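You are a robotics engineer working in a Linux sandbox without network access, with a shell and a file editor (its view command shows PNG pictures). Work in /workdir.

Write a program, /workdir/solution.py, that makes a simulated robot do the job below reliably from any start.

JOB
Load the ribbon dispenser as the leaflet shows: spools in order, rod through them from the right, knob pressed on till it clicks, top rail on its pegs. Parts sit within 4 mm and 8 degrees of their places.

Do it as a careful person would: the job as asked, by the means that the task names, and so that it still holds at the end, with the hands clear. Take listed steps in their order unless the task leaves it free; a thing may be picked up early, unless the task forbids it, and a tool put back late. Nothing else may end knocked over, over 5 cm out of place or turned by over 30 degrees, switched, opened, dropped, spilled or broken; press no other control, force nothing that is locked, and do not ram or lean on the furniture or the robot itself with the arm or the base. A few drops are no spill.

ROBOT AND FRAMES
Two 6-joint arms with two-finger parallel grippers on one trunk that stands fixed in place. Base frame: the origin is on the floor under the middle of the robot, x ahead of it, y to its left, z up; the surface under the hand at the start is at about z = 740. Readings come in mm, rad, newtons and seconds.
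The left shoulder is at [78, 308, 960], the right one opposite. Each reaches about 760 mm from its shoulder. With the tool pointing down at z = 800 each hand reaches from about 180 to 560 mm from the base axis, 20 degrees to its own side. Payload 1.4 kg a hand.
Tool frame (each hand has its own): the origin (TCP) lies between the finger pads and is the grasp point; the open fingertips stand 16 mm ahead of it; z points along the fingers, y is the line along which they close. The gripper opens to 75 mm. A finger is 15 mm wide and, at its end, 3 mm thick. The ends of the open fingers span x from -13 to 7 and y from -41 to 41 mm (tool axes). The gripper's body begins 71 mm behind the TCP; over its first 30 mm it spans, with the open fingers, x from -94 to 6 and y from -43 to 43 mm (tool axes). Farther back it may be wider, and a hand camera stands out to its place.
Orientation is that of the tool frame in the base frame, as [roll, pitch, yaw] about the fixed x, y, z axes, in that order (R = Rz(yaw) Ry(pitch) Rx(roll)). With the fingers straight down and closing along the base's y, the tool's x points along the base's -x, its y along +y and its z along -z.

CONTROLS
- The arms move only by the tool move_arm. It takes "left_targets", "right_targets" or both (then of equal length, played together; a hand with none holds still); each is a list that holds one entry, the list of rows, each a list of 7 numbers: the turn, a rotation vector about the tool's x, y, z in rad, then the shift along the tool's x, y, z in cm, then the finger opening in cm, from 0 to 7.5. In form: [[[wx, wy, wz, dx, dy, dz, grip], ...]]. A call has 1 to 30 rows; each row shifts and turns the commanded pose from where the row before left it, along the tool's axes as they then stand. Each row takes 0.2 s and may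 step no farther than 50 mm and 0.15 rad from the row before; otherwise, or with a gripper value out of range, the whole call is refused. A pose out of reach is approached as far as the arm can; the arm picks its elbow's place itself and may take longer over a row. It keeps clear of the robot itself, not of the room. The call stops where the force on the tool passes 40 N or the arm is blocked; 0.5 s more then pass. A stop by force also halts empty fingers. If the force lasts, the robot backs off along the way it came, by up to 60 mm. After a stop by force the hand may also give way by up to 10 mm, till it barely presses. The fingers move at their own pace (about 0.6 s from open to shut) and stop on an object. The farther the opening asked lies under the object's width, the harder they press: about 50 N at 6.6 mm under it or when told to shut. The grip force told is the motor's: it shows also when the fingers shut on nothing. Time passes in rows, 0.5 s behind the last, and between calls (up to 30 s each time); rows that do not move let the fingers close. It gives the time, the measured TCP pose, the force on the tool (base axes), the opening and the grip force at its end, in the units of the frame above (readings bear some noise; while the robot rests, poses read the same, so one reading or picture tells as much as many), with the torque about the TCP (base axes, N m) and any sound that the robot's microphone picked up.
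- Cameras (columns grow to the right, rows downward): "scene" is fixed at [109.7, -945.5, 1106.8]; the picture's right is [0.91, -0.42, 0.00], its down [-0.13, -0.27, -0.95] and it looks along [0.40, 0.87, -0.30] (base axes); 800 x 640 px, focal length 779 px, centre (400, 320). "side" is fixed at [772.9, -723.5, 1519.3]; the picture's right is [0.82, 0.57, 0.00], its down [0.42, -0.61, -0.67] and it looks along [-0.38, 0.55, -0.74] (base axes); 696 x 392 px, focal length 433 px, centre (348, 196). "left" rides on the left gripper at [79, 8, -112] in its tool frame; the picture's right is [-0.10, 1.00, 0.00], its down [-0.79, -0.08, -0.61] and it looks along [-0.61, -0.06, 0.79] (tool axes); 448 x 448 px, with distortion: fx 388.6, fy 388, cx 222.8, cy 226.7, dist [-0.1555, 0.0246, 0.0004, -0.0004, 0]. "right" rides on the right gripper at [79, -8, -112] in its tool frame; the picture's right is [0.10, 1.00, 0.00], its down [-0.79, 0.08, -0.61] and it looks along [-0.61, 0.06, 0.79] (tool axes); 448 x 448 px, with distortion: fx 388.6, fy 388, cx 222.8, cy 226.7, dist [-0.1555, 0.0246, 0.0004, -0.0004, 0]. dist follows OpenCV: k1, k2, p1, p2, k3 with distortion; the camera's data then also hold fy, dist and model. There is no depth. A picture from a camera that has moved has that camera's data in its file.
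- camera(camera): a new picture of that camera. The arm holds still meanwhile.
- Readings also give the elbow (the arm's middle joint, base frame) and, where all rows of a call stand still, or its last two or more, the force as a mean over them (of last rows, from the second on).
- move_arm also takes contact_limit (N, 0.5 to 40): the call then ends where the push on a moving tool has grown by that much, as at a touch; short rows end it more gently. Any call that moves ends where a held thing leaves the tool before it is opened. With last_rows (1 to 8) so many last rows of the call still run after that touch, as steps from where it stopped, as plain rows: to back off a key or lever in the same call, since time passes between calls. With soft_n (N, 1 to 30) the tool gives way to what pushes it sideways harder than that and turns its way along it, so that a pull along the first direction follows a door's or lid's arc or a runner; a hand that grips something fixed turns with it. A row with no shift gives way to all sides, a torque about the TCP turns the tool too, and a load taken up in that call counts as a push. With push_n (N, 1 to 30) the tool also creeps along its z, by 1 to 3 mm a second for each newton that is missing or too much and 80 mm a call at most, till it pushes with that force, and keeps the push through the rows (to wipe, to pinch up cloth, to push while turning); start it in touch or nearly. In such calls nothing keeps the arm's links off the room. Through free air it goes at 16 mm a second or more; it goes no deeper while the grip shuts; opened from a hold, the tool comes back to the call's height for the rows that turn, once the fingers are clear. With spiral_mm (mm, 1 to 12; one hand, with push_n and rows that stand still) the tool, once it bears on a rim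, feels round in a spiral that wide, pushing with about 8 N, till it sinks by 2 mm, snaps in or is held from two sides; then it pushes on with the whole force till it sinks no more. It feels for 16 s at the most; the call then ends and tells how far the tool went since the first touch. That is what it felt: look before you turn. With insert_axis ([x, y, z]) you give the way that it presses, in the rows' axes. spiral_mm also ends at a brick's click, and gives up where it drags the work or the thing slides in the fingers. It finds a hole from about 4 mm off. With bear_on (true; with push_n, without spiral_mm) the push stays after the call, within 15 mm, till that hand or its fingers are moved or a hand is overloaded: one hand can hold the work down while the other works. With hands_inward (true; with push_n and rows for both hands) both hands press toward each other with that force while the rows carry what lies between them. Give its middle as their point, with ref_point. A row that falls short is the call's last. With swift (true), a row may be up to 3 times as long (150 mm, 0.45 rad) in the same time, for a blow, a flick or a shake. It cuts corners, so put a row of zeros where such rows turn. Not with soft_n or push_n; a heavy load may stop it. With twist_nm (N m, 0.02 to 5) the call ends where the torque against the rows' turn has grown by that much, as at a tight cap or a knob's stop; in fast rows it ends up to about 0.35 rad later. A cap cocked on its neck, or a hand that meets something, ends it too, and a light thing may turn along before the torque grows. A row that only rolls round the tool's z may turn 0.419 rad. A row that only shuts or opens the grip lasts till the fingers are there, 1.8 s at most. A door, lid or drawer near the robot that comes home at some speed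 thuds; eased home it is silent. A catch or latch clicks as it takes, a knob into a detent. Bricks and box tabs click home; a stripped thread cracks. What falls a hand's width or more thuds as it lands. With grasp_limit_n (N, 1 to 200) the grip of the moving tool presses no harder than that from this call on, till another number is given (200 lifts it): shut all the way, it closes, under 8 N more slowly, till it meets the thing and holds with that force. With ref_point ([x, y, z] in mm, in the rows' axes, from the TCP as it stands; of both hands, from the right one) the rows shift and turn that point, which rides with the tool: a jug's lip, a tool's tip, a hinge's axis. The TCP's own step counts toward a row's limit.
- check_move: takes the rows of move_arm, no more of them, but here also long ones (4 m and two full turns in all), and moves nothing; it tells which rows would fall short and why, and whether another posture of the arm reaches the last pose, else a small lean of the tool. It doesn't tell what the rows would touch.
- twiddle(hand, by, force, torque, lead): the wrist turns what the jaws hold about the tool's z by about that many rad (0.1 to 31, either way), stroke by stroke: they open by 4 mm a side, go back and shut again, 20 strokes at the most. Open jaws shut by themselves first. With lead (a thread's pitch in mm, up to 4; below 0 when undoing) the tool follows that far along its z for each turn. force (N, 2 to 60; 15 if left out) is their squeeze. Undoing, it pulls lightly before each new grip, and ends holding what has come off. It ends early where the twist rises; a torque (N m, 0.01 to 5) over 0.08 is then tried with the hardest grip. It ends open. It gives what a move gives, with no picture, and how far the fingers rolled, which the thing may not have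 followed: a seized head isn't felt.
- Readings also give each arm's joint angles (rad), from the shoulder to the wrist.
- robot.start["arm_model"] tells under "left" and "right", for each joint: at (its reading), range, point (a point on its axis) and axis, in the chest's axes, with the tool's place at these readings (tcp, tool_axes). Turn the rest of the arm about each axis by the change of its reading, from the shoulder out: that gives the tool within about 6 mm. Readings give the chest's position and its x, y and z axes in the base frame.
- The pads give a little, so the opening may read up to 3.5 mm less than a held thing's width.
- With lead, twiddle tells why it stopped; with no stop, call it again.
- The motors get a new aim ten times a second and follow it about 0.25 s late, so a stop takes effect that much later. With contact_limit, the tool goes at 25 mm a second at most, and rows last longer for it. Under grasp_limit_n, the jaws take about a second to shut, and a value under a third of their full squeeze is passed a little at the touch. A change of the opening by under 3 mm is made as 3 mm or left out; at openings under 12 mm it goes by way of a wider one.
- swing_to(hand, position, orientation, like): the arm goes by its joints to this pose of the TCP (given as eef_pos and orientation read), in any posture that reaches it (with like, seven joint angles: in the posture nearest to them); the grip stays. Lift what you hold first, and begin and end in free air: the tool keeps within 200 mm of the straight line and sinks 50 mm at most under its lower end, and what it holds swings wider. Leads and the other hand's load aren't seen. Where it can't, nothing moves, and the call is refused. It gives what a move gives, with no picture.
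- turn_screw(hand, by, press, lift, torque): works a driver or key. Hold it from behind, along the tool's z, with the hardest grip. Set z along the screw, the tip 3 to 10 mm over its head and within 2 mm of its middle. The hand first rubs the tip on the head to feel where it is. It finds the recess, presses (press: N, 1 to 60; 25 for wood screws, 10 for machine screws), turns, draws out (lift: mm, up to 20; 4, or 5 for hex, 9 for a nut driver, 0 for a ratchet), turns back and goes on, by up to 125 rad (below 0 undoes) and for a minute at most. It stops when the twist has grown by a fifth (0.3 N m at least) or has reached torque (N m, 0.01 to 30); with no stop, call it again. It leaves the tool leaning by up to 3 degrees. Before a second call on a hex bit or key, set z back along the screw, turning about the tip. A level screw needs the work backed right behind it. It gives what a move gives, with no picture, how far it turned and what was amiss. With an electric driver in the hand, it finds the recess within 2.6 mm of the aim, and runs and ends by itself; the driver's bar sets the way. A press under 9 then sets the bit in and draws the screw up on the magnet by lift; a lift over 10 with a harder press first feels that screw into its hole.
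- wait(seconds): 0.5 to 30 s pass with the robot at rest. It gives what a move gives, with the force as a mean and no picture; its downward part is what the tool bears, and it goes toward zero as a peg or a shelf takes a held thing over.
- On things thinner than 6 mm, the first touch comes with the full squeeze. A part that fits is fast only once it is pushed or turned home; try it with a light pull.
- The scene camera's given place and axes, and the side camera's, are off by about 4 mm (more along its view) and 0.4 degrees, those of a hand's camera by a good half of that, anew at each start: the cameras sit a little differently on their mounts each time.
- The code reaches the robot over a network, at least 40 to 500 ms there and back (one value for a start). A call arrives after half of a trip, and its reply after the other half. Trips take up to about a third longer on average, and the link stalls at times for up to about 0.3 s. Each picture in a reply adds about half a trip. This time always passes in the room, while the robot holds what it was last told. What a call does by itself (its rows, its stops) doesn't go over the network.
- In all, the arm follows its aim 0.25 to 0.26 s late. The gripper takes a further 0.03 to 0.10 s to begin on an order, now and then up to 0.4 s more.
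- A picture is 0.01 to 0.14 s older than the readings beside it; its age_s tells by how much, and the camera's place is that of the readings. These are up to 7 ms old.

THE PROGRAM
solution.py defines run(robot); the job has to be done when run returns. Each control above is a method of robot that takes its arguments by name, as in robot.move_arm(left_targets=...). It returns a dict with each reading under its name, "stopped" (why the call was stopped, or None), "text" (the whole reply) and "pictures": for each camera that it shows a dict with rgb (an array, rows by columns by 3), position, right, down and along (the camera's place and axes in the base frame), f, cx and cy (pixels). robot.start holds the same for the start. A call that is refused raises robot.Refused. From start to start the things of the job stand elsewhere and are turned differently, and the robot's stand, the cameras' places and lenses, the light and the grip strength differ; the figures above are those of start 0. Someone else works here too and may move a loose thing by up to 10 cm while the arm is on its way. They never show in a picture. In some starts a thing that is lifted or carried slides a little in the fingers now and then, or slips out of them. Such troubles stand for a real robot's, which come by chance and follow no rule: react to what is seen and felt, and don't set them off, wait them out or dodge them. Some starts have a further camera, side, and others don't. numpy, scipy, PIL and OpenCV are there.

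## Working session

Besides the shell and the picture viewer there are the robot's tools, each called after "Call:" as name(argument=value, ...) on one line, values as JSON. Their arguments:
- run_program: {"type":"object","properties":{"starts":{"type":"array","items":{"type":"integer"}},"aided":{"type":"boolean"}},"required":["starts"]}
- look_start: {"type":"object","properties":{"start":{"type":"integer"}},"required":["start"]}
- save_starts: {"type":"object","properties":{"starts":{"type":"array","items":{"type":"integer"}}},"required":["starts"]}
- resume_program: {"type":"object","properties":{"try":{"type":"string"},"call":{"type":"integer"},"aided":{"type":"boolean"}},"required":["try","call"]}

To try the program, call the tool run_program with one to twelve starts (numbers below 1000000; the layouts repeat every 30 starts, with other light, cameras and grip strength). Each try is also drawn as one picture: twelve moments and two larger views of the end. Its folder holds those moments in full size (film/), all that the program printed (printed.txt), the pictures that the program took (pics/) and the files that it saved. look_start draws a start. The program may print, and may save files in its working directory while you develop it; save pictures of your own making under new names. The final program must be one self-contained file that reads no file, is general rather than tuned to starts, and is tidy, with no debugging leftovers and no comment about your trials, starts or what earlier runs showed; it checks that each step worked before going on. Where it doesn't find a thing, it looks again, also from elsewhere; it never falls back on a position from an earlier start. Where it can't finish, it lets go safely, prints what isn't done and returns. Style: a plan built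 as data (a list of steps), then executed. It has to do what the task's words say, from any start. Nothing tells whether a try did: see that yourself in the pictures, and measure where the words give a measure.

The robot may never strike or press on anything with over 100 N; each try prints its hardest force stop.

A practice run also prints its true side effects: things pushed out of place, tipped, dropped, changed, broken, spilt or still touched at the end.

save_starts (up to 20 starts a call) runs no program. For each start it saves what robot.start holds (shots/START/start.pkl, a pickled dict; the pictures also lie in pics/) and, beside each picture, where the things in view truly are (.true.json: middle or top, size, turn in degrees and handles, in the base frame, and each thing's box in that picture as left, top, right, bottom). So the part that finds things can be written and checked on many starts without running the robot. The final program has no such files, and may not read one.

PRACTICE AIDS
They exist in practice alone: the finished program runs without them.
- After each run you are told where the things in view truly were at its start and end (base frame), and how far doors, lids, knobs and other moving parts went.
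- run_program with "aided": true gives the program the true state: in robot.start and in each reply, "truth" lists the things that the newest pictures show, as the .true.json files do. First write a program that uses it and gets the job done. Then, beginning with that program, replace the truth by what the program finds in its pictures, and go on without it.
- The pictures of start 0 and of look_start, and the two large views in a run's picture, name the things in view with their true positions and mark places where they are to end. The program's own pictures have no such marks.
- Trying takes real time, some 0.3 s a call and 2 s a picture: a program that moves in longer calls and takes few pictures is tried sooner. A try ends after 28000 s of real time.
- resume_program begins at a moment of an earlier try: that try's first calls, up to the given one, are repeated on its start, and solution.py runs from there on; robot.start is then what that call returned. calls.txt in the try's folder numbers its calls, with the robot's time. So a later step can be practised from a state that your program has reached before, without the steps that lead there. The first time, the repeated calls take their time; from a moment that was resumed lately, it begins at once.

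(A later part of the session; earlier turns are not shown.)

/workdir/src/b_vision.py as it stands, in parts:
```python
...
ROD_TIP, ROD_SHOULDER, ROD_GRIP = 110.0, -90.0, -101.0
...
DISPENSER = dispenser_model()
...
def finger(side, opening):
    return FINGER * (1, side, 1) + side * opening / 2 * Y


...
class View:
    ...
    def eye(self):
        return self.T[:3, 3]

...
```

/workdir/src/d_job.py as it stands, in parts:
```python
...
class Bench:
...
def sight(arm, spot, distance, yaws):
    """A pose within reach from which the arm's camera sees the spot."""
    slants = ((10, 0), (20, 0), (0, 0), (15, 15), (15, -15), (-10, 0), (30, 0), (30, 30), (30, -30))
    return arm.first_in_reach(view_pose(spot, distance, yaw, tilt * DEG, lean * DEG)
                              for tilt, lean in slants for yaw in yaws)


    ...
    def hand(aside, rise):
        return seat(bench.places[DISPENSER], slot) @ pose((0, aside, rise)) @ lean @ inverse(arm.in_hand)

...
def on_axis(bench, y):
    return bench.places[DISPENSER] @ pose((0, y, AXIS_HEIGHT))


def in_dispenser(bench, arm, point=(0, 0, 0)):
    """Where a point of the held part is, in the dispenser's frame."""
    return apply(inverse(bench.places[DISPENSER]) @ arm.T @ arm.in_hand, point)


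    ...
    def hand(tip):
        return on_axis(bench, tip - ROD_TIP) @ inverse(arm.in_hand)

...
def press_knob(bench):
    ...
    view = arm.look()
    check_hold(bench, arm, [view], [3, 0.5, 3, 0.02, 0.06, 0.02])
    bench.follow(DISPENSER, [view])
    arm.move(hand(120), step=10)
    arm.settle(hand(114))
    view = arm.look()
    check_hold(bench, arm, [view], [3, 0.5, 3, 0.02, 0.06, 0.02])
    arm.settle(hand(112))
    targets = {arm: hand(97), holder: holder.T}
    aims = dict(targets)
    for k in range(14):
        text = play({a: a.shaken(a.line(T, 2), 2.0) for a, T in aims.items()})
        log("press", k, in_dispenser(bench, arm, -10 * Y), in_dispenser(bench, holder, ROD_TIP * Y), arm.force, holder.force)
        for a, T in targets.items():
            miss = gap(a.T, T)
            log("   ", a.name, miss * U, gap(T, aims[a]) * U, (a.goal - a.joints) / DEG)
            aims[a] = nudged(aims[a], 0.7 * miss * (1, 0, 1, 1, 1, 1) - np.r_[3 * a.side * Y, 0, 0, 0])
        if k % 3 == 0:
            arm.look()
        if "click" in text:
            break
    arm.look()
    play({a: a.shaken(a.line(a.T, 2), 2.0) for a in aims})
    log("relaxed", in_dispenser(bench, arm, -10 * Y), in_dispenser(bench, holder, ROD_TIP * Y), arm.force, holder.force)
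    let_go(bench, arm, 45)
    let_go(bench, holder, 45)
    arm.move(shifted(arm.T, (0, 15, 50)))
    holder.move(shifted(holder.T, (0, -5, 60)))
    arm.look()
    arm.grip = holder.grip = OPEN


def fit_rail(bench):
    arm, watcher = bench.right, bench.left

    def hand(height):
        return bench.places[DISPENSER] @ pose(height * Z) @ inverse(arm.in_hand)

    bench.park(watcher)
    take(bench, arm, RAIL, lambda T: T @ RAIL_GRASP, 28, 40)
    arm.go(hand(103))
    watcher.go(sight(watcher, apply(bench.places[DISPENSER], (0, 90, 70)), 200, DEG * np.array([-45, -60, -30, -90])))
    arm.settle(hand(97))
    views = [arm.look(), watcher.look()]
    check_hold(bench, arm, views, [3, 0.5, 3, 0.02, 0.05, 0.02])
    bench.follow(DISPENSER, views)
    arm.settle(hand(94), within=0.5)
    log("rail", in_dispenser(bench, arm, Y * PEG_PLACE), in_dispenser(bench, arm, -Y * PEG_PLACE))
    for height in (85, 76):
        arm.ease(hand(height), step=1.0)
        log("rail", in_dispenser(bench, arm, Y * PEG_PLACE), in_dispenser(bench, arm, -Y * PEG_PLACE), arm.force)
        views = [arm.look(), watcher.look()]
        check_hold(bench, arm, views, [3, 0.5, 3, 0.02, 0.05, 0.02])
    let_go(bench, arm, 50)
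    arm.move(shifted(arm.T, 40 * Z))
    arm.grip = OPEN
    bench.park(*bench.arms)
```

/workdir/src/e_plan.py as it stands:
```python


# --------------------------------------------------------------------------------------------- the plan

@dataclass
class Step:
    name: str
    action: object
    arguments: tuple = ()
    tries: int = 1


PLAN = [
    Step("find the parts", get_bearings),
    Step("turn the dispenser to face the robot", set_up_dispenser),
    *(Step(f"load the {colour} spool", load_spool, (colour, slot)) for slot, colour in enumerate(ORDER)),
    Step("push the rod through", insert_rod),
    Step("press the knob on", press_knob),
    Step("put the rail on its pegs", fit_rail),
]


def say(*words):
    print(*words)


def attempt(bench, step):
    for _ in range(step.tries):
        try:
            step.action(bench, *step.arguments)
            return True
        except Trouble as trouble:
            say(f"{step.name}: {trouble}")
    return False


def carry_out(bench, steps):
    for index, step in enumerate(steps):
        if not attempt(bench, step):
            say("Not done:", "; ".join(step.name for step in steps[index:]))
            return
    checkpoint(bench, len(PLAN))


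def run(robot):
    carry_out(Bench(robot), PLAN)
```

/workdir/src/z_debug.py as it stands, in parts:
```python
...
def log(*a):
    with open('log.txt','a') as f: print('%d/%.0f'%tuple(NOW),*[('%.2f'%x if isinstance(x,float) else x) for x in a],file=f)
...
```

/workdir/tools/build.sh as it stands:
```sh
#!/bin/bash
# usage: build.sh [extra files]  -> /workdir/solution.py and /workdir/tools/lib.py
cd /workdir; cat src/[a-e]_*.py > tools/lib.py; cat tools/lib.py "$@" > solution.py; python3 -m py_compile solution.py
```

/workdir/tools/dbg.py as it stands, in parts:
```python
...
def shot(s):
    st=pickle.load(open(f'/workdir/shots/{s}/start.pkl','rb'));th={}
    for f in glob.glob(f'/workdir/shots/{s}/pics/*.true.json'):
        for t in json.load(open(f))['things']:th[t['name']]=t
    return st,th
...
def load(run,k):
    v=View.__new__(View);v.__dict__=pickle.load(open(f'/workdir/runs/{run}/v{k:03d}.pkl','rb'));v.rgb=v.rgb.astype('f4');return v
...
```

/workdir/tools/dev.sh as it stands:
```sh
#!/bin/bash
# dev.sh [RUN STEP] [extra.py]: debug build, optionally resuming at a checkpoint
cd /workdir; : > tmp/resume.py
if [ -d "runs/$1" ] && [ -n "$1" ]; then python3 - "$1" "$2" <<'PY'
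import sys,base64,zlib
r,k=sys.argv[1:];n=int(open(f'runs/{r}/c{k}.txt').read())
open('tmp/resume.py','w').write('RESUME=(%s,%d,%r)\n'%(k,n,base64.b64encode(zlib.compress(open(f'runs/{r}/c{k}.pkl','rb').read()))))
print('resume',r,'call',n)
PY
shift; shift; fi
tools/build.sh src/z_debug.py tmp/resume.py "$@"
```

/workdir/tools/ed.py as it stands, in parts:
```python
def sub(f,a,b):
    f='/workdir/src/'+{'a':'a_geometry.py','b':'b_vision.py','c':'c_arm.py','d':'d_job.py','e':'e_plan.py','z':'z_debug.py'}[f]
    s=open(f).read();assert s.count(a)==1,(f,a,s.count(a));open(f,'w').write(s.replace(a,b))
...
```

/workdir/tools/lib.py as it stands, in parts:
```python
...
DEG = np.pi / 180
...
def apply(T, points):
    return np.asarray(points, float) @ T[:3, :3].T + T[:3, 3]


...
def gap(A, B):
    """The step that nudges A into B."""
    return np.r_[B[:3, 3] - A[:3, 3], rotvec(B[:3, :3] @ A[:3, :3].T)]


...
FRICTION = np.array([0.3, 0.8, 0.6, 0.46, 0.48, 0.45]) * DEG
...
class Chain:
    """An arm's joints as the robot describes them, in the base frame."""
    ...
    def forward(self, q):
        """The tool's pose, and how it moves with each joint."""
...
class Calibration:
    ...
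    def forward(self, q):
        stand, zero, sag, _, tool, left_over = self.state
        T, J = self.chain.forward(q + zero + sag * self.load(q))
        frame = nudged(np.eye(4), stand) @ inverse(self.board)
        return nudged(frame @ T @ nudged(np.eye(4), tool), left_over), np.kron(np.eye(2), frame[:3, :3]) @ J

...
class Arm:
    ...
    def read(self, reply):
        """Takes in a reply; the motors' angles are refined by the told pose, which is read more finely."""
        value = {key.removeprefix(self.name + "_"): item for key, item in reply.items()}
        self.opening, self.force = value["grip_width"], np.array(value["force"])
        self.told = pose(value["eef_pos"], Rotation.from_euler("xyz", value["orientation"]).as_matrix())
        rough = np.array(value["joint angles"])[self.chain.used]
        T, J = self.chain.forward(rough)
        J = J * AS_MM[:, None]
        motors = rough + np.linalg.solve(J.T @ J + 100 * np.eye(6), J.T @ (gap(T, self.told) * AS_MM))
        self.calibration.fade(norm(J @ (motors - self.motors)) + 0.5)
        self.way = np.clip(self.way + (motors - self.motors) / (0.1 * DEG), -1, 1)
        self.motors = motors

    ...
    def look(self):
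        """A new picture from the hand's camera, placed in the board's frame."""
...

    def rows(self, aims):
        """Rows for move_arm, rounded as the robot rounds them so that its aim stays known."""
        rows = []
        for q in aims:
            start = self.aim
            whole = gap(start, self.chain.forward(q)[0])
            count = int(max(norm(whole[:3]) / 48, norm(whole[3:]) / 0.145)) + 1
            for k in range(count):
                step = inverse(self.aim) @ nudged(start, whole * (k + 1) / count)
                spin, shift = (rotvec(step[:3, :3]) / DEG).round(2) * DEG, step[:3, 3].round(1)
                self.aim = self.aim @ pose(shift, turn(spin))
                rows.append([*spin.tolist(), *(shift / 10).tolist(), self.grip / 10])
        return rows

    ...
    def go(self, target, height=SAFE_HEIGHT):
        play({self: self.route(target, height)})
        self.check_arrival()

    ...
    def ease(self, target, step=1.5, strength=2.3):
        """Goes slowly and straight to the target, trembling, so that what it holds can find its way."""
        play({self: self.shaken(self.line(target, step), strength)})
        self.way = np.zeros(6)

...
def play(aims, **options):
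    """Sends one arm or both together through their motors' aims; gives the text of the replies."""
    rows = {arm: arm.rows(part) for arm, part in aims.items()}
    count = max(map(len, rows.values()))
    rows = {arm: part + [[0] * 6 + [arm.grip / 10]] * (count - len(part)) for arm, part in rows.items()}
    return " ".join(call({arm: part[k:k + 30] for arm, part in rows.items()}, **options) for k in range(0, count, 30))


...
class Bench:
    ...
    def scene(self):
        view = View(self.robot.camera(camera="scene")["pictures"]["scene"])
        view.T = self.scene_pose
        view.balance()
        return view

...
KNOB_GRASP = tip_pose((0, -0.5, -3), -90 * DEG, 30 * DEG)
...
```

```bash
cd /workdir && cat tools/ed.py tools/show.py tools/t_stiff.py tools/dbg.py tools/reach.py; ls runs/020_start0 | head -60; grep -n "press\|relaxed\|left \[\|right \[" runs/020_start0/log.txt | head -70
```

```text
def sub(f,a,b):
    f='/workdir/src/'+{'a':'a_geometry.py','b':'b_vision.py','c':'c_arm.py','d':'d_job.py','e':'e_plan.py','z':'z_debug.py'}[f]
    s=open(f).read();assert s.count(a)==1,(f,a,s.count(a));open(f,'w').write(s.replace(a,b))
def put(f,start,end,text):
    """replace from the line starting with `start` up to (not including) the line starting with `end` (None = EOF)"""
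    f='/workdir/src/'+{'a':'a_geometry.py','b':'b_vision.py','c':'c_arm.py','d':'d_job.py','e':'e_plan.py','z':'z_debug.py'}[f]
    s=open(f).read();assert s.count('\n'+start)==1,(f,start,s.count('\n'+start));i=s.index('\n'+start)+1
    j=len(s) if end is None else s.index('\n'+end,i)+1
    open(f,'w').write(s[:i]+text+s[j:])
from dbg import *
# show.py run scale cols k k k-k
ks=[k for a in sys.argv[4:] for k in (range(int(a.split('-')[0]),int(a.split('-')[-1])+1))]
show(sys.argv[1],ks,int(sys.argv[3]),float(sys.argv[2]))
from dbg import *
st,th=shot(0)
L=pickle.load(open('/workdir/runs/004_start0/log.pkl','rb'))
for h in('left','right'):
    ch=Chain(st['arm_model'][h],st['chest position']);A=[];B=[]
    for e in L:
        if e.get("h")!=h or "cmd" not in e:continue
        r=e['r'];q=np.array(r[h+'_joint angles'])[ch.used];T=read_pose(r,h);_,J=ch.forward(q)
        dq=np.linalg.solve(J,gap(T,e['cmd']));w=np.r_[r[h+'_force'],np.array(r[h+'_wrist_torque'])*1000]
        A.append(dq);B.append(J.T@w/1000)
    A=np.array(A);B=np.array(B)
    for j in range(6):
        p=np.polyfit(A[:,j],B[:,j],1);print(h,j,p,np.std(B[:,j]-np.polyval(p,A[:,j])).round(3),np.std(B[:,j]).round(3))
from lib import *
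import pickle,json,glob,sys,time
np.set_printoptions(precision=2,suppress=True,linewidth=170)
def draw(v,things,sc=2,col=(0,255,0),gamma=1):
    im=cv2.resize((255*(v.rgb[:,:,::-1]/255)**gamma).astype('u1'),None,fx=sc,fy=sc,interpolation=cv2.INTER_CUBIC)
    for m,T in things:
        P=np.vstack([p for s in m.shapes if s.drawn for p,_ in s.edges(apply(inverse(T),v.eye),m.spacing*.7)]);P=apply(T,P);P=P[~hidden(P,v.eye,[(a.shapes,b) for a,b in things])]
        uv,ok=v.project(P)
        for u in uv[ok]: cv2.circle(im,(int((u[0]+.5)*sc),int((u[1]+.5)*sc)),1 if sc>1.5 else 0,col,-1)
    return im
def tile(ims,cols,out='/workdir/tmp/a.png'):
    h=max(i.shape[0] for i in ims);w=max(i.shape[1] for i in ims);M=np.zeros((-(-len(ims)//cols)*h,cols*w,3),'u1')
    for k,i in enumerate(ims): r,c=divmod(k,cols);M[r*h:r*h+i.shape[0],c*w:c*w+i.shape[1]]=i
    cv2.imwrite(out,M)
def read_pose(r,h): return pose(r[h+'_eef_pos'],Rotation.from_euler('xyz',r[h+'_orientation']).as_matrix())
def tpose(t,z=None):
    T=flat_pose(*t['centre'],np.radians(t['yaw']+90))
    if z is not None:T[2,3]=z
    return T
def shot(s):
    st=pickle.load(open(f'/workdir/shots/{s}/start.pkl','rb'));th={}
    for f in glob.glob(f'/workdir/shots/{s}/pics/*.true.json'):
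        for t in json.load(open(f))['things']:th[t['name']]=t
    return st,th
U=np.array([1,1,1,57.3,57.3,57.3])
def load(run,k):
    v=View.__new__(View);v.__dict__=pickle.load(open(f'/workdir/runs/{run}/v{k:03d}.pkl','rb'));v.rgb=v.rgb.astype('f4');return v
def truth(run):
    th={t['name']:t for t in pickle.load(open(f'/workdir/runs/{run}/truth.pkl','rb'))};B=tpose(th['grey project board'],746)
    return {k:inverse(B)@tpose(t,746 if k=='ribbon dispenser' else None) for k,t in th.items()}
def fits(run):
    out=[]
    with open(f'/workdir/runs/{run}/fits.pkl','rb') as f:
        while True:
            try:out.append(pickle.load(f))
            except EOFError:return out
def show(run,ks,cols=4,sc=1,gamma=1):
    F=fits(run);M={m.name:m for m in PARTS};ims=[]
    for k in ks:
        v=load(run,k);th={n:T for n,vs,T,_,_ in F if k in vs};im=draw(v,[(M[n],T) for n,T in th.items()],sc,gamma=gamma)
        if v.tag=='scene':im=cv2.resize(im,None,fx=.56,fy=.56,interpolation=cv2.INTER_AREA)
        else:im=np.ascontiguousarray(im[::-1,::-1])
        cv2.putText(im,str(k),(4,18),0,.6,(0,255,255),2);ims.append(im)
    tile(ims,cols)
from dbg import *
class Rb: pass
def arms_of(s):
    st,th=shot(s);rb=Rb();rb.start=st;B=tpose(th['grey project board'],746)
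    return {h:Arm(rb,h,B) for h in('left','right')},B,th
if __name__=='__main__':
    A=[arms_of(s) for s in range(30)]
    print(A[0][0]['left'].chain.range)
    print([tuple(B[:2,3].astype(int).tolist()) for a,B,_ in A])
    def n(h,p,yaw,tilt,lean=0): return sum(a[h].solve(hand_pose(p,yaw*DEG,tilt*DEG,lean*DEG)) is not None for a,B,_ in A)
    for z in(120,160,200):
        print('look z',z,[(t,n('left',(-80,270,z),0,t),n('right',(-80,-270,z),0,t)) for t in(-20,-10,0,10)])
    for p in((95,167),(95,335),(5,223)):
      for tilt in (0,22,32):
        print('spool',p,tilt,[(l,n('left',(*p,36),-90,tilt,l),n('left',(*p,110),-90,tilt,l)) for l in(0,15,30,45)])
c10.pkl
c10.txt
c8.pkl
c8.txt
c9.pkl
c9.txt
calls.txt
ease.txt
film
film.png
fits.pkl
log.txt
moves.txt
pics
printed.txt
solution.py
v000.pkl
v001.pkl
v002.pkl
v003.pkl
v004.pkl
v005.pkl
v006.pkl
v007.pkl
v008.pkl
v009.pkl
v010.pkl
v011.pkl
v012.pkl
v013.pkl
v014.pkl
v015.pkl
v016.pkl
v017.pkl
v018.pkl
v019.pkl
v020.pkl
v021.pkl
v022.pkl
26:253/672 STEP 9 press the knob on real 105
37:272/721 press 0 [ 0.47 97.74 40.87] [  0.35 107.49  39.32] [-1.   1.4 -0.5] [ 0.  -0.1 -0.6]
38:272/721     left [-0.46 -0.77 -0.23  0.14  0.03  0.  ] [0. 0. 0. 0. 0. 0.] [ 0.18  0.1  -0.15  0.1   0.13  0.14]
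39:272/721     right [-0.25 -0.08 -0.43  0.   -0.02 -0.15] [0. 0. 0. 0. 0. 0.] [-0.01 -0.03  0.18 -0.21 -0.    0.14]
41:275/728 press 1 [ 0.03 94.85 40.58] [  1.32 109.16  38.75] [ 0.7  0.4 -0.7] [0.1 0.1 0. ]
42:275/728     left [ 0.03  2.16  0.02 -0.02  0.06 -0.18] [-0.32 -3.   -0.16  0.1   0.02  0.  ] [ 0.11  0.16 -0.26  0.24 -0.02 -0.07]
43:275/728     right [ 0.11 -1.77 -0.05  0.06 -0.    0.21] [-0.17  3.   -0.3   0.   -0.02 -0.1 ] [ 0.2   0.07  0.02 -0.14 -0.06  0.1 ]
44:276/733 press 2 [ 0.43 95.44 39.35] [  0.77 110.07  37.73] [-2.4  2.2  0.4] [-0.5 -1.   0.7]
45:276/733     left [-0.36  1.75  1.01 -0.84 -0.08 -0.3 ] [-0.3  -6.   -0.15  0.08  0.06 -0.12] [ 0.26  0.06 -0.12 -0.47 -0.61  0.05]
46:276/733     right [ 0.41 -2.72 -0.13  0.35 -0.01  0.14] [-0.1   6.   -0.34  0.04 -0.02  0.04] [ 0.41  0.24 -0.07 -0.28 -0.4   0.23]
47:277/737 press 3 [ 0.36 95.21 39.36] [  1.24 110.42  36.93] [-0.1  1.1  0.3] [-1.4 -2.7 -0.2]
48:277/737     left [-0.29  1.97  1.01 -0.78 -0.1  -0.33] [-0.55 -9.    0.56 -0.5   0.   -0.34] [ 0.43  0.06 -0.15 -0.87 -0.97  0.12]
49:277/737     right [ 0.13 -3.12 -0.38  0.64 -0.18  0.2 ] [ 0.19  9.   -0.43  0.29 -0.03  0.14] [ 0.63  0.34  0.11 -0.79 -0.92  0.3 ]
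51:280/744 press 4 [ 0.48 95.51 39.26] [  1.03 110.98  36.67] [0.8 2.  0.3] [-1.2 -2.6  1.5]
52:280/744     left [-0.41  1.69  1.1  -0.84 -0.26 -0.46] [ -0.76 -12.     1.26  -1.05  -0.07  -0.57] [ 0.67  0.02 -0.1  -1.45 -1.31  0.12]
53:280/744     right [ 0.22 -3.69 -0.16  0.65 -0.1   0.17] [ 0.28 12.   -0.69  0.73 -0.16  0.29] [ 0.85  0.47  0.11 -1.05 -1.38  0.43]
54:281/749 press 5 [ 0.12 95.06 39.18] [  0.88 111.2   35.68] [-1.3  4.1  0.3] [-0.5 -5.   3.1]
55:281/749     left [-0.02  2.13  1.18 -0.82 -0.15 -0.48] [ -1.05 -15.     2.03  -1.64  -0.25  -0.89] [ 0.75  0.04 -0.19 -1.78 -1.76  0.02]
56:281/749     right [ 0.23 -3.96 -0.06  0.89 -0.02  0.12] [ 0.43 15.   -0.81  1.19 -0.23  0.4 ] [ 1.01  0.68  0.09 -1.3  -2.07  0.54]
57:282/753 press 6 [-0.1  94.72 39.19] [  0.88 111.3   35.67] [ 0.3  3.9 -1. ] [-1.4 -4.6  4.1]
58:282/753     left [ 0.17  2.47  1.17 -0.81 -0.21 -0.45] [ -1.06 -18.     2.86  -2.21  -0.36  -1.23] [ 0.87  0.05 -0.23 -2.22 -2.14 -0.03]
59:282/753     right [ 0.23 -4.06 -0.05  0.89 -0.02  0.13] [ 0.59 18.   -0.84  1.81 -0.24  0.49] [ 1.25  0.87  0.08 -1.6  -2.69  0.7 ]
61:285/760 press 7 [ 0.4  95.74 38.92] [  1.56 111.69  35.76] [0.6 4.1 2.1] [-0.5 -6.7  4. ]
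62:285/760     left [-0.27  1.45  1.44 -0.82 -0.23 -0.62] [ -0.94 -21.     3.67  -2.78  -0.5   -1.54] [ 1.17  0.12 -0.44 -2.58 -2.52 -0.08]
63:285/760     right [-0.13 -4.45 -0.15  0.89 -0.08  0.22] [ 0.75 21.   -0.88  2.43 -0.26  0.58] [ 1.43  1.    0.2  -2.   -3.32  0.72]
64:286/765 press 8 [ 0.35 95.69 38.87] [  1.61 111.97  35.61] [-1.6  6.3  0.5] [-2.2 -6.6  5.4]
65:286/765     left [-0.21  1.53  1.46 -0.91 -0.06 -0.54] [ -1.13 -24.     4.68  -3.35  -0.66  -1.98] [ 1.26  0.17 -0.59 -2.88 -3.1  -0.15]
66:286/765     right [-0.26 -4.73 -0.02  0.9  -0.16  0.19] [ 0.66 24.   -0.98  3.06 -0.32  0.73] [ 1.63  1.06  0.39 -2.48 -3.93  0.82]
67:287/770 press 9 [ 0.11 95.01 39.05] [  1.56 112.47  35.54] [0.7 5.8 2. ] [-0.9 -7.6  5.7]
68:287/770     left [-0.03  2.2   1.29 -0.89 -0.17 -0.44] [ -1.28 -27.     5.7   -3.99  -0.7   -2.36] [ 1.33  0.12 -0.5  -3.43 -3.52 -0.18]
69:287/770     right [-0.12 -5.23  0.06  0.89 -0.09  0.22] [ 0.48 27.   -1.    3.68 -0.43  0.87] [ 1.8   1.21  0.43 -2.8  -4.55  0.85]
71:290/777 press 10 [ 0.42 95.93 39.14] [  1.3  112.61  35.25] [-0.8  7.   1.2] [-0.9 -8.8  9.1]
72:290/777     left [-0.34  1.31  1.16 -1.02 -0.26 -0.48] [ -1.3  -30.     6.6   -4.61  -0.83  -2.67] [ 1.57  0.14 -0.44 -4.2  -3.96 -0.09]
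73:290/777     right [ 0.05 -5.37  0.41  0.88 -0.01  0.19] [ 0.4  30.   -0.95  4.31 -0.49  1.02] [ 2.03  1.37  0.36 -2.97 -5.16  0.99]
74:291/782 press 11 [ 0.76 95.84 38.91] [  1.19 113.01  35.15] [2.4 7.  0.1] [-3.6 -9.6  7.8]
75:291/782     left [-0.63  1.35  1.44 -0.85 -0.04 -0.49] [ -1.54 -33.     7.41  -5.32  -1.01  -3.01] [ 1.74  0.2  -0.61 -4.44 -4.44 -0.07]
76:291/782     right [ 0.16 -5.76  0.51  0.88 -0.    0.19] [ 0.43 33.   -0.66  4.92 -0.5   1.15] [ 2.22  1.52  0.3  -3.16 -5.77  1.08]
77:292/786 press 12 [ 0.83 95.59 38.78] [  1.87 113.3   35.24] [1.8 8.4 3.1] [ -1.5 -11.4   9. ]
78:292/786     left [-0.71  1.62  1.55 -0.89 -0.11 -0.48] [ -1.98 -36.     8.42  -5.92  -1.04  -3.35] [ 1.88  0.12 -0.54 -4.93 -4.9  -0.07]
79:292/786     right [-0.2  -6.06  0.42  0.88 -0.07  0.28] [ 0.54 36.   -0.3   5.54 -0.5   1.28] [ 2.43  1.61  0.37 -3.49 -6.39  1.1 ]
81:295/793 press 13 [ 0.61 96.15 38.77] [  1.67 113.7   35.26] [-0.1  9.5  2.1] [ -1.7 -11.5   8.3]
82:295/793     left [-0.47  1.06  1.56 -0.91 -0.03 -0.51] [ -2.48 -39.     9.5   -6.54  -1.12  -3.68] [ 2.06  0.25 -0.78 -5.29 -5.4  -0.01]
83:295/793     right [-0.32 -6.46  0.41  0.88 -0.01  0.19] [ 0.4  39.   -0.01  6.15 -0.55  1.47] [ 2.63  1.73  0.41 -3.76 -7.    1.22]
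85:299/807 relaxed [ 0.58 98.29 38.93] [  2.66 111.44  35.03] [ 1.7 -0.9  0.3] [ 0.9 -0.5 -0.3]
```

```bash
cd /workdir/tools && ./dev.sh 020_start0 9 && python3 t_stiff.py; sed -n 285,296p ../runs/020_start0/calls.txt | cut -c1-300; sed -n 1,36p ../runs/020_start0/log.txt
```

```text
resume 020_start0 call 253
left 0 [-27.75  -0.12] 0.224 0.26
left 1 [19.74  0.19] 0.294 0.373
left 2 [-56.42   0.13] 0.596 0.867
left 3 [25.34  0.28] 0.637 0.668
left 4 [-1.93  0.03] 0.112 0.113
left 5 [-5.68 -0.01] 0.082 0.092
right 0 [-28.5   -0.01] 0.236 0.261
right 1 [12.52  0.08] 0.304 0.331
right 2 [-63.81  -0.13] 0.453 0.782
right 3 [40.75  0.03] 0.446 0.547
right 4 [-1.47 -0.  ] 0.116 0.117
right 5 [-8.39  0.02] 0.088 0.104
285 760.3 s move_arm
286 765.0 s move_arm
287 769.7 s move_arm
288 771.1 s wait
289 771.4 s camera
290 776.6 s move_arm
291 781.5 s move_arm
292 786.2 s move_arm
293 787.5 s wait
294 787.9 s camera
295 793.0 s move_arm
296 794.4 s wait
214/0 STEP 8 push the rod through real 0
218/574  look 0 right True [-1.1 -1.2 -1.  -0.   0.  -0.2] creep 0.1 at [ 102. -348.   88.] grip 74.60
218/574   fit rod [ 0.  -0.2 -0.4  0.  -0.  -0.1] sup 0.73 merit 0.49 n 84
225/596  look 1 right True [ 0.1  0.3 -0.5 -0.   0.  -0.1] creep 0.4 at [ 109. -341.   27.] grip 74.60
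225/596   fit rod [-0.  -0.2  0.3 -0.   0.  -0. ] sup 0.71 merit 0.49 n 85
231/613  look 2 right True [ 0.7 -0.7 -0.5 -0.1 -0.1 -0.2] creep 0.2 at [ -27. -256.   46.] grip 20.80
233/615  look 3 left True [-2.   0.9 -0.7 -0.1  0.1 -0.1] creep 0.5 at [-91.  -1. 159.] grip 74.90
234/615  scene 4
234/615   fit rod [-0.3  0.3 -5.5 -2.7  0.   0.3] sup 0.80 merit 0.71 n 405
234/615   fit dispenser [0.4 0.3 0.1 0.  0.  0. ] sup 0.83 merit 0.23 n 168
237/631 rod -70 [ -0.39 -70.07  41.28] [  -0.41 -281.07   41.  ] [-0.7 -0.1 -0.6]
239/632  look 5 left True [ 0.8 -0.3  0.3 -0.1  0.1  0.1] creep 0.9 at [-47. 170. 125.] grip 74.90
239/632   fit dispenser [-0.  -0.5 -0.  -0.1 -0.1  0.1] sup 0.84 merit 0.23 n 253
241/643 rod -10 [  0.15 -11.13  40.43] [  -0.31 -222.13   41.11] [0.2 0.4 0.1]
243/644  look 6 left True [ 0.4 -0.3  0.5 -0.1 -0.1 -0. ] creep 0.8 at [-47. 170. 125.] grip 74.90
243/644   fit dispenser [ 0.  -0.  -0.  -0.1 -0.1  0. ] sup 0.83 merit 0.22 n 255
245/655 rod 60 [ 0.32 59.71 40.55] [  -0.41 -151.29   40.93] [ 0.4  0.  -1.7]
247/656  look 7 left True [ 0.3 -0.2  0.5 -0.1 -0.1  0. ] creep 0.6 at [-47. 170. 126.] grip 74.90
247/656   fit dispenser [ 0.  -0.1  0.  -0.1 -0.1  0. ] sup 0.81 merit 0.21 n 259
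248/664 rod 95 [ 0.41 94.15 39.73] [  -0.5  -116.85   40.16] [ 0.6  0.4 -0.3]
250/665  look 8 left True [ 0.1 -0.   0.3 -0.  -0.   0. ] creep 0.3 at [-47. 170. 126.] grip 74.90
250/665   fit dispenser [ 0.  -0.   0.  -0.1 -0.1  0. ] sup 0.85 merit 0.23 n 259
251/671 rod 108 [  0.25 106.6   38.87] [  -0.1  -104.4    40.12] [-1.5 -0.2 -0.4]
253/672  look 9 left True [ 0.2 -0.1  0.3 -0.1 -0.  -0. ] creep 0.2 at [-47. 170. 126.] grip 74.90
253/672   fit dispenser [-0.  -0.   0.  -0.1 -0.1 -0. ] sup 0.82 merit 0.18 n 258
253/672 STEP 9 press the knob on real 105
256/678  look 10 left True [-0.   0.1 -0.4 -0.   0.   0.1] creep 0.1 at [-95. 227.  93.] grip 74.90
256/678   fit knob [-0.2 -2.3 -1.4  0.  -0.   2.2] sup 0.67 merit 0.65 n 70
260/687  look 11 left True [-0.4 -0.7  0.5 -0.1 -0.  -0. ] creep 0.4 at [-95. 203.  29.] grip 74.90
260/687   fit knob [-0.1 -1.6 -0.3  0.  -0.   0.5] sup 0.71 merit 0.53 n 69
262/695 soft 21.30
266/701  look 12 left True [ 0.1  0.1 -0.4 -0.   0.1  0.1] creep 0.1 at [-28. 213.  79.] grip 20.80
266/701   fit knob [-0.  -0.3 -0.3  0.1 -0.  -0.1] sup 0.69 merit 0.47 n 35
266/701   fit dispenser [-0.5 -0.8 -0.  -0.  -0.  -0. ] sup 0.78 merit 0.00 n 126
270/710  look 13 left True [ 0.2  0.4  0.   0.  -0.   0. ] creep 0.1 at [-27. 203.  54.] grip 20.80
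270/710   fit knob [-0.1  0.3  0.2 -0.2  0.  -0. ] sup 0.56 merit 0.39 n 34
```

```bash
cd /workdir/tools && python3 - <<'EOF'
from ed import *
sub('c','AS_MM =','STIFFNESS = np.array([80, 80, 80, 25, 17, 17]) * 1000.0\nAS_MM =')
sub('c','''    def rows(self, aims):''','''    def strained(self, point, force, last_force):
        """Aims that lie so far beyond the joints that the hand, staying where it is, pushes at the point."""
        T, J = self.calibration.forward(self.goal)
        give = J.T @ np.r_[np.eye(3), np.cross(np.eye(3), point - T[:3, 3])] / STIFFNESS[:, None]
        forces = np.linspace(last_force, force, 12)
        return [self.goal + self.bias + give @ push + (-1) ** k * FRICTION * (k < 16)
                for k, push in enumerate([*forces, *[force] * 6])]

    def rows(self, aims):''')
sub('c','''self.opening, self.force = value["grip_width"], np.array(value["force"])''','''self.opening, self.force = value["grip_width"], np.array(value["force"])
        self.torque = np.array(value["wrist_torque"])''')
s=open('../src/d_job.py').read()
i=s.index('    targets = {arm: hand(97)');j=s.index('    log("relaxed"')
s=s[:i]+'''    arm.ease(hand(97), step=2)
    axis, last = bench.places[DISPENSER][:3, 1], 0
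    point = on_axis(bench, 0)[:3, 3]
    for force in (6, 12, 17, 22, 26, 30):
        aims = {a: a.strained(point, -a.side * force * axis, -a.side * last * axis) for a in bench.arms}
        text, last = play(aims), force
        log("press", force, in_dispenser(bench, arm, -10 * Y), in_dispenser(bench, holder, ROD_TIP * Y))
        for a in bench.arms:
            J = a.chain.forward(a.motors)[1]
            log("   ", a.name, gap(a.calibration.forward(a.goal)[0], a.T) * U, a.force, a.torque, "dq", (aims[a][-1] - a.motors) / DEG,
                "tau", -J.T @ np.r_[a.force, 1000 * a.torque] / 1000, "q", a.motors)
        arm.look()
        if "click" in text:
            break
    play({a: a.strained(point, 0 * axis, -a.side * last * axis) for a in bench.arms})
'''+s[j:]
open('../src/d_job.py','w').write(s)
sub('d','''    watcher.go(sight(watcher, apply(bench.places[DISPENSER], (0, 90, 70)), 200, DEG * np.array([-45, -60, -30, -90])))''','''    watcher.go(sight(watcher, apply(bench.places[DISPENSER], (0, 100, 70)), 270, DEG * np.array([-60, -45, -90])))''')
EOF
python3 -c "
from dbg import *
r=np.array([1.,2,3]);f=np.array([.3,-1,2]);print(np.cross(r,f), np.cross(np.eye(3),r)@f)
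st,_=shot(0);print(Chain(st['arm_model']['left'],st['chest position']).range)"
./dev.sh 020_start0 9
```

```text
[ 7.  -1.1 -1.6] [ 7.  -1.1 -1.6]
[[-2.58  3.02]
 [-1.54  2.06]
 [ 0.03  3.05]
 [-1.54  1.54]
 [ 0.03  3.11]
 [-2.06  2.06]]
resume 020_start0 call 253
```

Call:
resume_program(try="020_start0", call=253)

```text
start 0: the program ran to its end; ended at 815 s after 57 calls; force stops 0; side effects: disp rail is still touched; picture: runs/021_start0/film.png
truly, at the start (base frame, mm): ribbon dispenser middle [433.0, -196.0, 789.0], turned 86.0 degrees; red satin spool middle [499.0, 106.0, 774.0], turned -115.0 degrees; black satin spool middle [409.0, 50.0, 774.0], turned -114.0 degrees; pink satin spool middle [498.0, -6.0, 774.0], turned -113.0 degrees; green satin spool middle [499.0, 162.0, 774.0], turned -116.0 degrees; white satin spool middle [409.0, 106.0, 774.0], turned -115.0 degrees; blue satin spool middle [499.0, 50.0, 774.0], turned -114.0 degrees; spool rod middle [513.0, -413.0, 766.0], turned -180.0 degrees; red top rail middle [303.0, -413.0, 757.0], turned -90.0 degrees; red end knob middle [309.0, 27.0, 763.0], turned -90.0 degrees; grey project board middle [403.0, -173.0, 753.0], turned -90.0 degrees; yellow satin spool middle [409.0, 162.0, 774.0], turned -116.0 degrees; ribbon dispenser leaflet middle [732.0, -259.0, 873.0], turned -78.0 degrees
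truly, at the end (base frame, mm): ribbon dispenser middle [373.0, -97.0, 789.0], turned -90.0 degrees; red satin spool middle [373.0, -29.0, 786.0], turned 0.0 degrees; black satin spool middle [373.0, -56.0, 786.0], turned 0.0 degrees; pink satin spool middle [373.0, -83.0, 786.0], turned -180.0 degrees; green satin spool middle [373.0, -111.0, 786.0], turned 0.0 degrees; white satin spool middle [373.0, -137.0, 786.0], turned 0.0 degrees; blue satin spool middle [373.0, -165.0, 786.0], turned 0.0 degrees; spool rod middle [373.0, -103.0, 786.0], turned 0.0 degrees; red top rail middle [374.0, -100.0, 848.0], turned -90.0 degrees; red end knob middle [373.0, 16.0, 756.0], turned 95.0 degrees; grey project board middle [403.0, -173.0, 753.0], turned -90.0 degrees; yellow satin spool middle [409.0, 162.0, 774.0], turned -9.0 degrees; ribbon dispenser leaflet middle [732.0, -259.0, 873.0], turned -78.0 degrees
put the rail on its pegs: the left hand stopped 41 mm short of its aim
Not done: put the rail on its pegs
```

```bash
cd /workdir && cat runs/021_start0/log.txt | cut -c1-330; cd tools; python3 show.py 021_start0 1 4 2-11
```

```text
253/0 STEP 9 press the knob on real 95
256/678  look 0 left True [-0.2 -0.1 -0.3 -0.   0.1  0. ] creep 0.3 at [-94. 226.  93.] grip 74.90
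256/678   fit knob [-0.1 -2.3 -1.5  0.  -0.   2. ] sup 0.71 merit 0.69 n 70
261/691  look 1 left True [-0.3 -0.3  0.5  0.  -0.  -0. ] creep 0.4 at [-94. 204.  28.] grip 74.90
261/691   fit knob [-0.2 -1.7 -0.   0.   0.   1.2] sup 0.64 merit 0.48 n 69
263/699 soft 21.30
267/705  look 2 left True [ 0.2  0.1 -0.3  0.  -0.   0. ] creep 0.3 at [-30. 214.  77.] grip 20.80
267/705   fit knob [-0.  -0.1 -0.3  0.3 -0.  -0.1] sup 0.73 merit 0.50 n 33
267/705   fit dispenser [-0.5  0.4  0.  -0.1 -0.  -0. ] sup 0.68 merit 0.00 n 119
267/705   FIND dispenser [-30.9  42.4   0. ] yaw -2.75 sup 0.30 merit 0.12
271/714  look 3 left True [-0.2 -0.   0.3  0.  -0.   0. ] creep 0.0 at [-27. 204.  53.] grip 20.80
271/714   fit knob [-0.   0.1  0.2 -0.3  0.  -0.1] sup 0.52 merit 0.36 n 33
274/730 press 6 [-1.84 93.86 41.51] [ -1.74 109.99  40.42]
274/730     left [-1.69 -3.13  0.86 -0.28  0.17 -0.48] [-1.9  4.  -1.6] [-0.01 -0.04  0.  ] dq [ 0.79 -0.64 -0.92 -2.28 -2.18 -0.01] tau [ 0.66 -1.22 -1.9  -0.99 -0.33 -0.07] q [ 0.67  0.54  1.9   0.28  1.11 -0.85]
274/730     right [-0.65  1.99 -0.01 -0.05 -0.07  0.29] [ 1.9 -2.8 -0.2] [ 0.02 -0.01  0.02] dq [ 0.75 -0.04 -0.29  0.08 -3.25 -0.05] tau [ 1.05  0.23  0.67  0.4  -0.45 -0.07] q [0.06 0.43 2.17 0.5  1.35 1.66]
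276/732  look 4 left True [-0.1  0.9 -0.4  0.1  0.1  0.1] creep 0.0 at [-30. 185.  53.] grip 20.80
277/737 press 12 [-3.44 93.58 41.9 ] [ -3.65 111.55  41.39]
277/737     left [-3.13 -4.38  1.72  0.03  0.19 -0.64] [-0.2  5.7 -2.1] [-0.03 -0.07  0.08] dq [ 1.7  -1.03 -1.72 -4.87 -5.25 -0.26] tau [ 1.77 -1.35 -1.91 -0.93 -0.78 -0.05] q [ 0.68  0.54  1.89  0.29  1.12 -0.84]
277/737     right [-1.28  3.54  0.52  0.07 -0.02  0.64] [ 0.8 -7.3  0.4] [ 0.    0.   -0.02] dq [ 1.83 -0.04 -0.33 -0.25 -6.36  0.13] tau [ 2.41  0.17  0.21  0.08 -1.09 -0.06] q [0.07 0.43 2.17 0.5  1.35 1.66]
279/738  look 5 left True [-0.2  1.1 -0.5  0.2  0.1  0.1] creep 0.0 at [-31. 184.  53.] grip 20.80
280/743 press 17 [-3.95 93.83 42.57] [ -4.19 113.01  42.35]
280/743     left [-3.57 -5.12  2.8   0.33  0.21 -0.73] [ 0.4 10.8 -2.1] [-0.14 -0.11  0.1 ] dq [ 2.55 -1.39 -2.21 -7.2  -7.63 -0.29] tau [ 3.54 -1.66 -2.84 -1.47 -1.39 -0.03] q [ 0.68  0.54  1.89  0.3   1.12 -0.84]
280/743     right [-1.11  5.01  1.29  0.12 -0.05  0.83] [ -1.2 -12.   -0.6] [0.12 0.   0.06] dq [ 2.68 -0.02 -0.28 -0.52 -9.01  0.05] tau [ 3.61 -0.51 -0.93 -0.46 -1.73  0.1 ] q [0.07 0.43 2.17 0.5  1.35 1.66]
282/745  look 6 left True [-0.1  1.  -0.3  0.1  0.1  0.1] creep 0.1 at [-32. 184.  54.] grip 20.80
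283/750 press 22 [-4.47 94.09 44.43] [ -5.71 114.37  43.02]
283/750     left [-4.03 -5.81  4.91  0.54  0.41 -0.84] [ 0.  13.6 -2.4] [-0.09 -0.12  0.12] dq [ 3.48 -1.7  -2.53 -9.87 -9.83 -0.29] tau [ 4.3  -2.1  -3.72 -1.99 -1.73 -0.06] q [ 0.68  0.54  1.88  0.32  1.12 -0.84]
283/750     right [-1.76  6.36  1.53  0.24  0.06  1.06] [  0.5 -16.   -0.3] [ 0.08 -0.04  0.06] dq [  3.58  -0.07  -0.31  -0.79 -11.59   0.11] tau [ 5.03 -0.16 -0.29 -0.11 -2.38  0.03] q [0.07 0.43 2.17 0.51 1.35 1.66]
285/751  look 7 left True [-0.4  1.1 -0.1  0.2  0.1  0.1] creep 0.1 at [-32. 185.  56.] grip 20.80
286/756 press 26 [-6.21 94.75 46.69] [ -7.77 116.22  43.08]
286/756     left [-5.46 -6.09  7.42  0.87  0.63 -0.89] [ 2.  16.3 -1.4] [-0.18 -0.09  0.1 ] dq [  4.12  -1.75  -2.85 -12.24 -11.72  -0.44] tau [ 5.7  -1.66 -3.47 -1.94 -2.15  0.02] q [ 0.69  0.53  1.87  0.34  1.13 -0.84]
286/756     right [-2.58  8.24  1.68  0.21  0.17  1.4 ] [ -0.6 -17.    0. ] [ 0.1  -0.05  0.05] dq [  4.09  -0.1   -0.29  -1.07 -13.85   0.06] tau [ 5.23 -0.26 -0.73 -0.39 -2.48  0.08] q [0.08 0.43 2.16 0.51 1.35 1.66]
288/758  look 8 left True [-0.2  1.2 -0.4  0.1  0.1  0. ] creep 0.0 at [-34. 185.  58.] grip 20.80
289/763 press 30 [-6.76 94.46 48.07] [ -8.93 117.    42.82]
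289/763     left [-5.88 -7.28  9.04  0.88  0.5  -0.96] [ 0.3 19.1 -1.2] [-0.14 -0.16  0.17] dq [  4.76  -1.86  -3.42 -13.84 -13.58  -0.57] tau [ 6.1  -1.98 -4.54 -2.63 -2.36 -0.08] q [ 0.69  0.53  1.87  0.34  1.13 -0.84]
289/763     right [-3.25  9.04  1.45  0.2   0.2   1.53] [  0.3 -20.6  -0.1] [ 0.04 -0.01  0.03] dq [  4.8   -0.1   -0.43  -1.11 -16.07   0.01] tau [ 6.47 -0.25 -0.57 -0.31 -3.1   0.01] q [0.08 0.43 2.17 0.51 1.35 1.66]
291/764  look 9 left True [-0.2  1.1 -0.2  0.2  0.1  0.1] creep 0.0 at [-34. 185.  60.] grip 20.80
292/769 relaxed [ -3.92 100.29  40.86] [ -3.07 108.36  38.85] [-1.   0.8  0.5] [-1.7  0.2 -0.4]
298/778  look 10 left True [ 1.5 -1.   0.8 -0.3 -0.3  0.1] creep 0.1 at [-30. 201. 103.] grip 45.00
298/778 STEP 10 put the rail on its pegs real 267
303/796  look 11 right True [-0.1 -1.1  0.4 -0.  -0.  -0.1] creep 0.1 at [-101. -239.   88.] grip 74.60
303/796   fit rail [ 0.  -0.5  0.7 -0.   0.  -0. ] sup 1.00 merit 0.97 n 128
307/805  look 12 right True [ 0.1  0.7  0.1  0.1 -0.   0.2] creep 0.1 at [-100. -239.   24.] grip 74.60
307/805   fit rail [-0.  -0.  -0.1 -0.  -0.   0. ] sup 1.00 merit 0.95 n 119
310/815   TEXT left hand out of reach, approached as far as the arm can: row 9 (row 9: the arm would meet the other arm; short by 10.0 mm and 0.07 rad)
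310/815 SAY put the rail on its pegs: the left hand stopped 41 mm short of its aim
310/815 SAY Not done: put the rail on its pegs
310/815 END real 289
```

View /workdir/tmp/a.png

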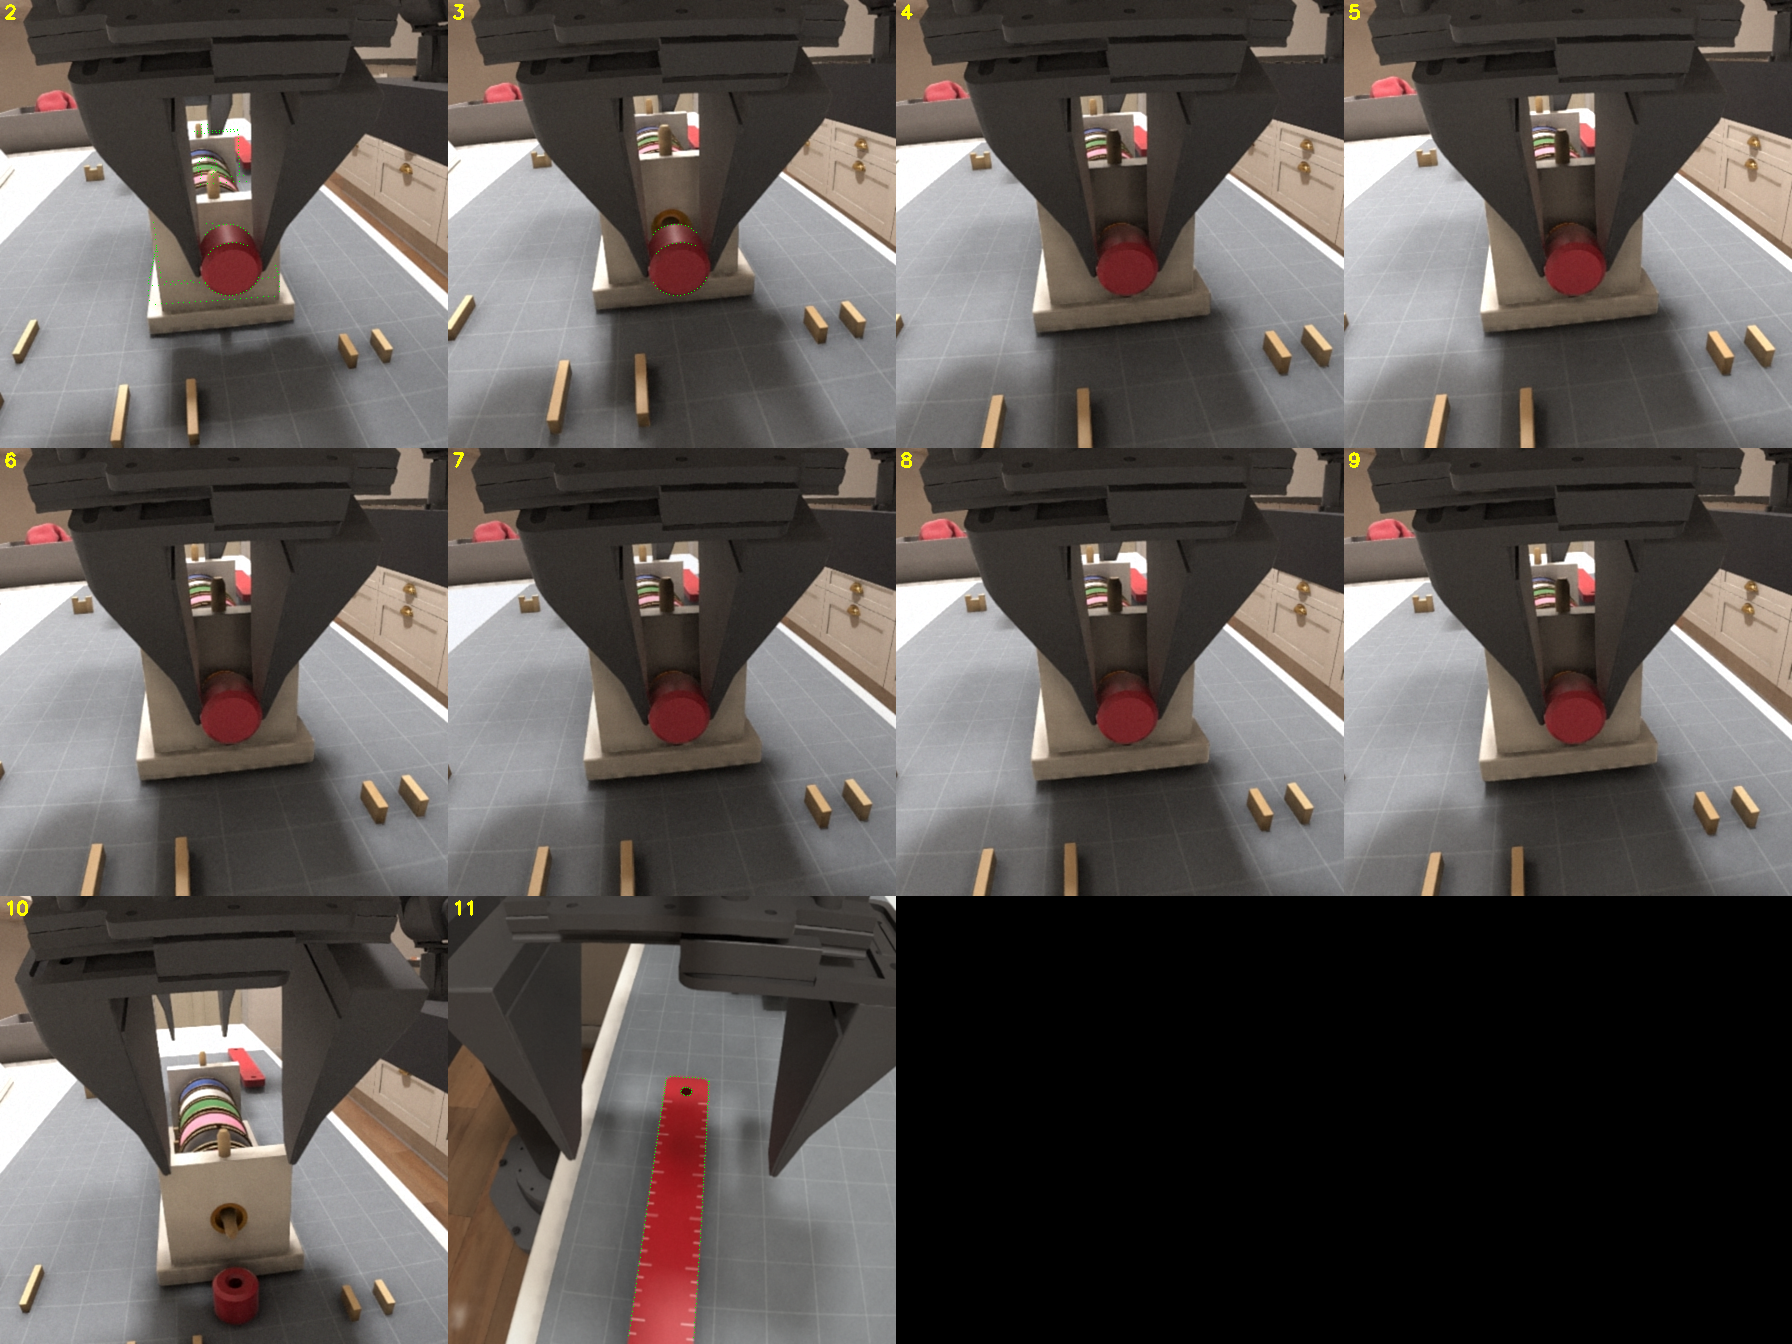

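```bash
cd /workdir && python3 -c "
import json,glob
for f in glob.glob('shots/0/pics/*scene.true.json'):
    d=json.load(open(f));print(d.keys())
    for t in d['things']:
        if any(k in t['name'] for k in('knob','rod','disp','rail')):print(t)
    for k in d:
        if k!='things':print(k,d[k])
"; ls runs/021_start0/film; cd tools; python3 -c "
from dbg import *
G=KNOB_GRASP
print(apply(G,finger(1,21))[:8])
"
```

```text
dict_keys(['time_s', 'things'])
{'name': 'ribbon dispenser', 'centre': [433.0, -196.0, 789.0], 'size': [190.0, 80.0, 87.0], 'yaw': 86.0, 'tilt': 0, 'foot_top_z': [746.0, 833.0], 'box': [320, 313, 445, 448]}
{'name': 'spool rod', 'centre': [513.0, -413.0, 766.0], 'size': [22.0, 22.0, 220.0], 'yaw': -180.0, 'tilt': 90, 'foot_top_z': [755.0, 777.0], 'box': [487, 415, 642, 533]}
{'name': 'red top rail', 'centre': [303.0, -413.0, 757.0], 'size': [196.0, 28.0, 9.0], 'yaw': -90.0, 'tilt': 0, 'foot_top_z': [753.0, 762.0], 'box': [285, 461, 400, 599]}
{'name': 'red end knob', 'centre': [309.0, 27.0, 763.0], 'size': [22.0, 22.0, 20.0], 'yaw': -90.0, 'tilt': 90, 'foot_top_z': [752.0, 774.0], 'box': [211, 338, 231, 358]}
{'name': 'ribbon dispenser leaflet', 'centre': [732.0, -259.0, 873.0], 'size': [420.0, 193.0, 265.0], 'yaw': -78.0, 'tilt': 0, 'foot_top_z': [740.0, 1005.0], 'box': [451, 153, 800, 484]}
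time_s 0.0
00_562s.png
01_595s.png
02_595s.png
03_631s.png
04_665s.png
05_665s.png
06_704s.png
07_704s.png
08_743s.png
09_784s.png
10_784s.png
11_815s.png
[[ 13.1  -24.31  76.56]
 [ 12.25 -16.3   52.43]
 [ 11.3  -11.71  31.99]
 [ 10.8   -9.05  21.8 ]
 [ 10.7   -7.34  11.34]
 [ 10.75  -5.1    0.23]
 [ 10.7    3.97  -5.46]
 [ 13.3    5.16  -5.  ]]
```

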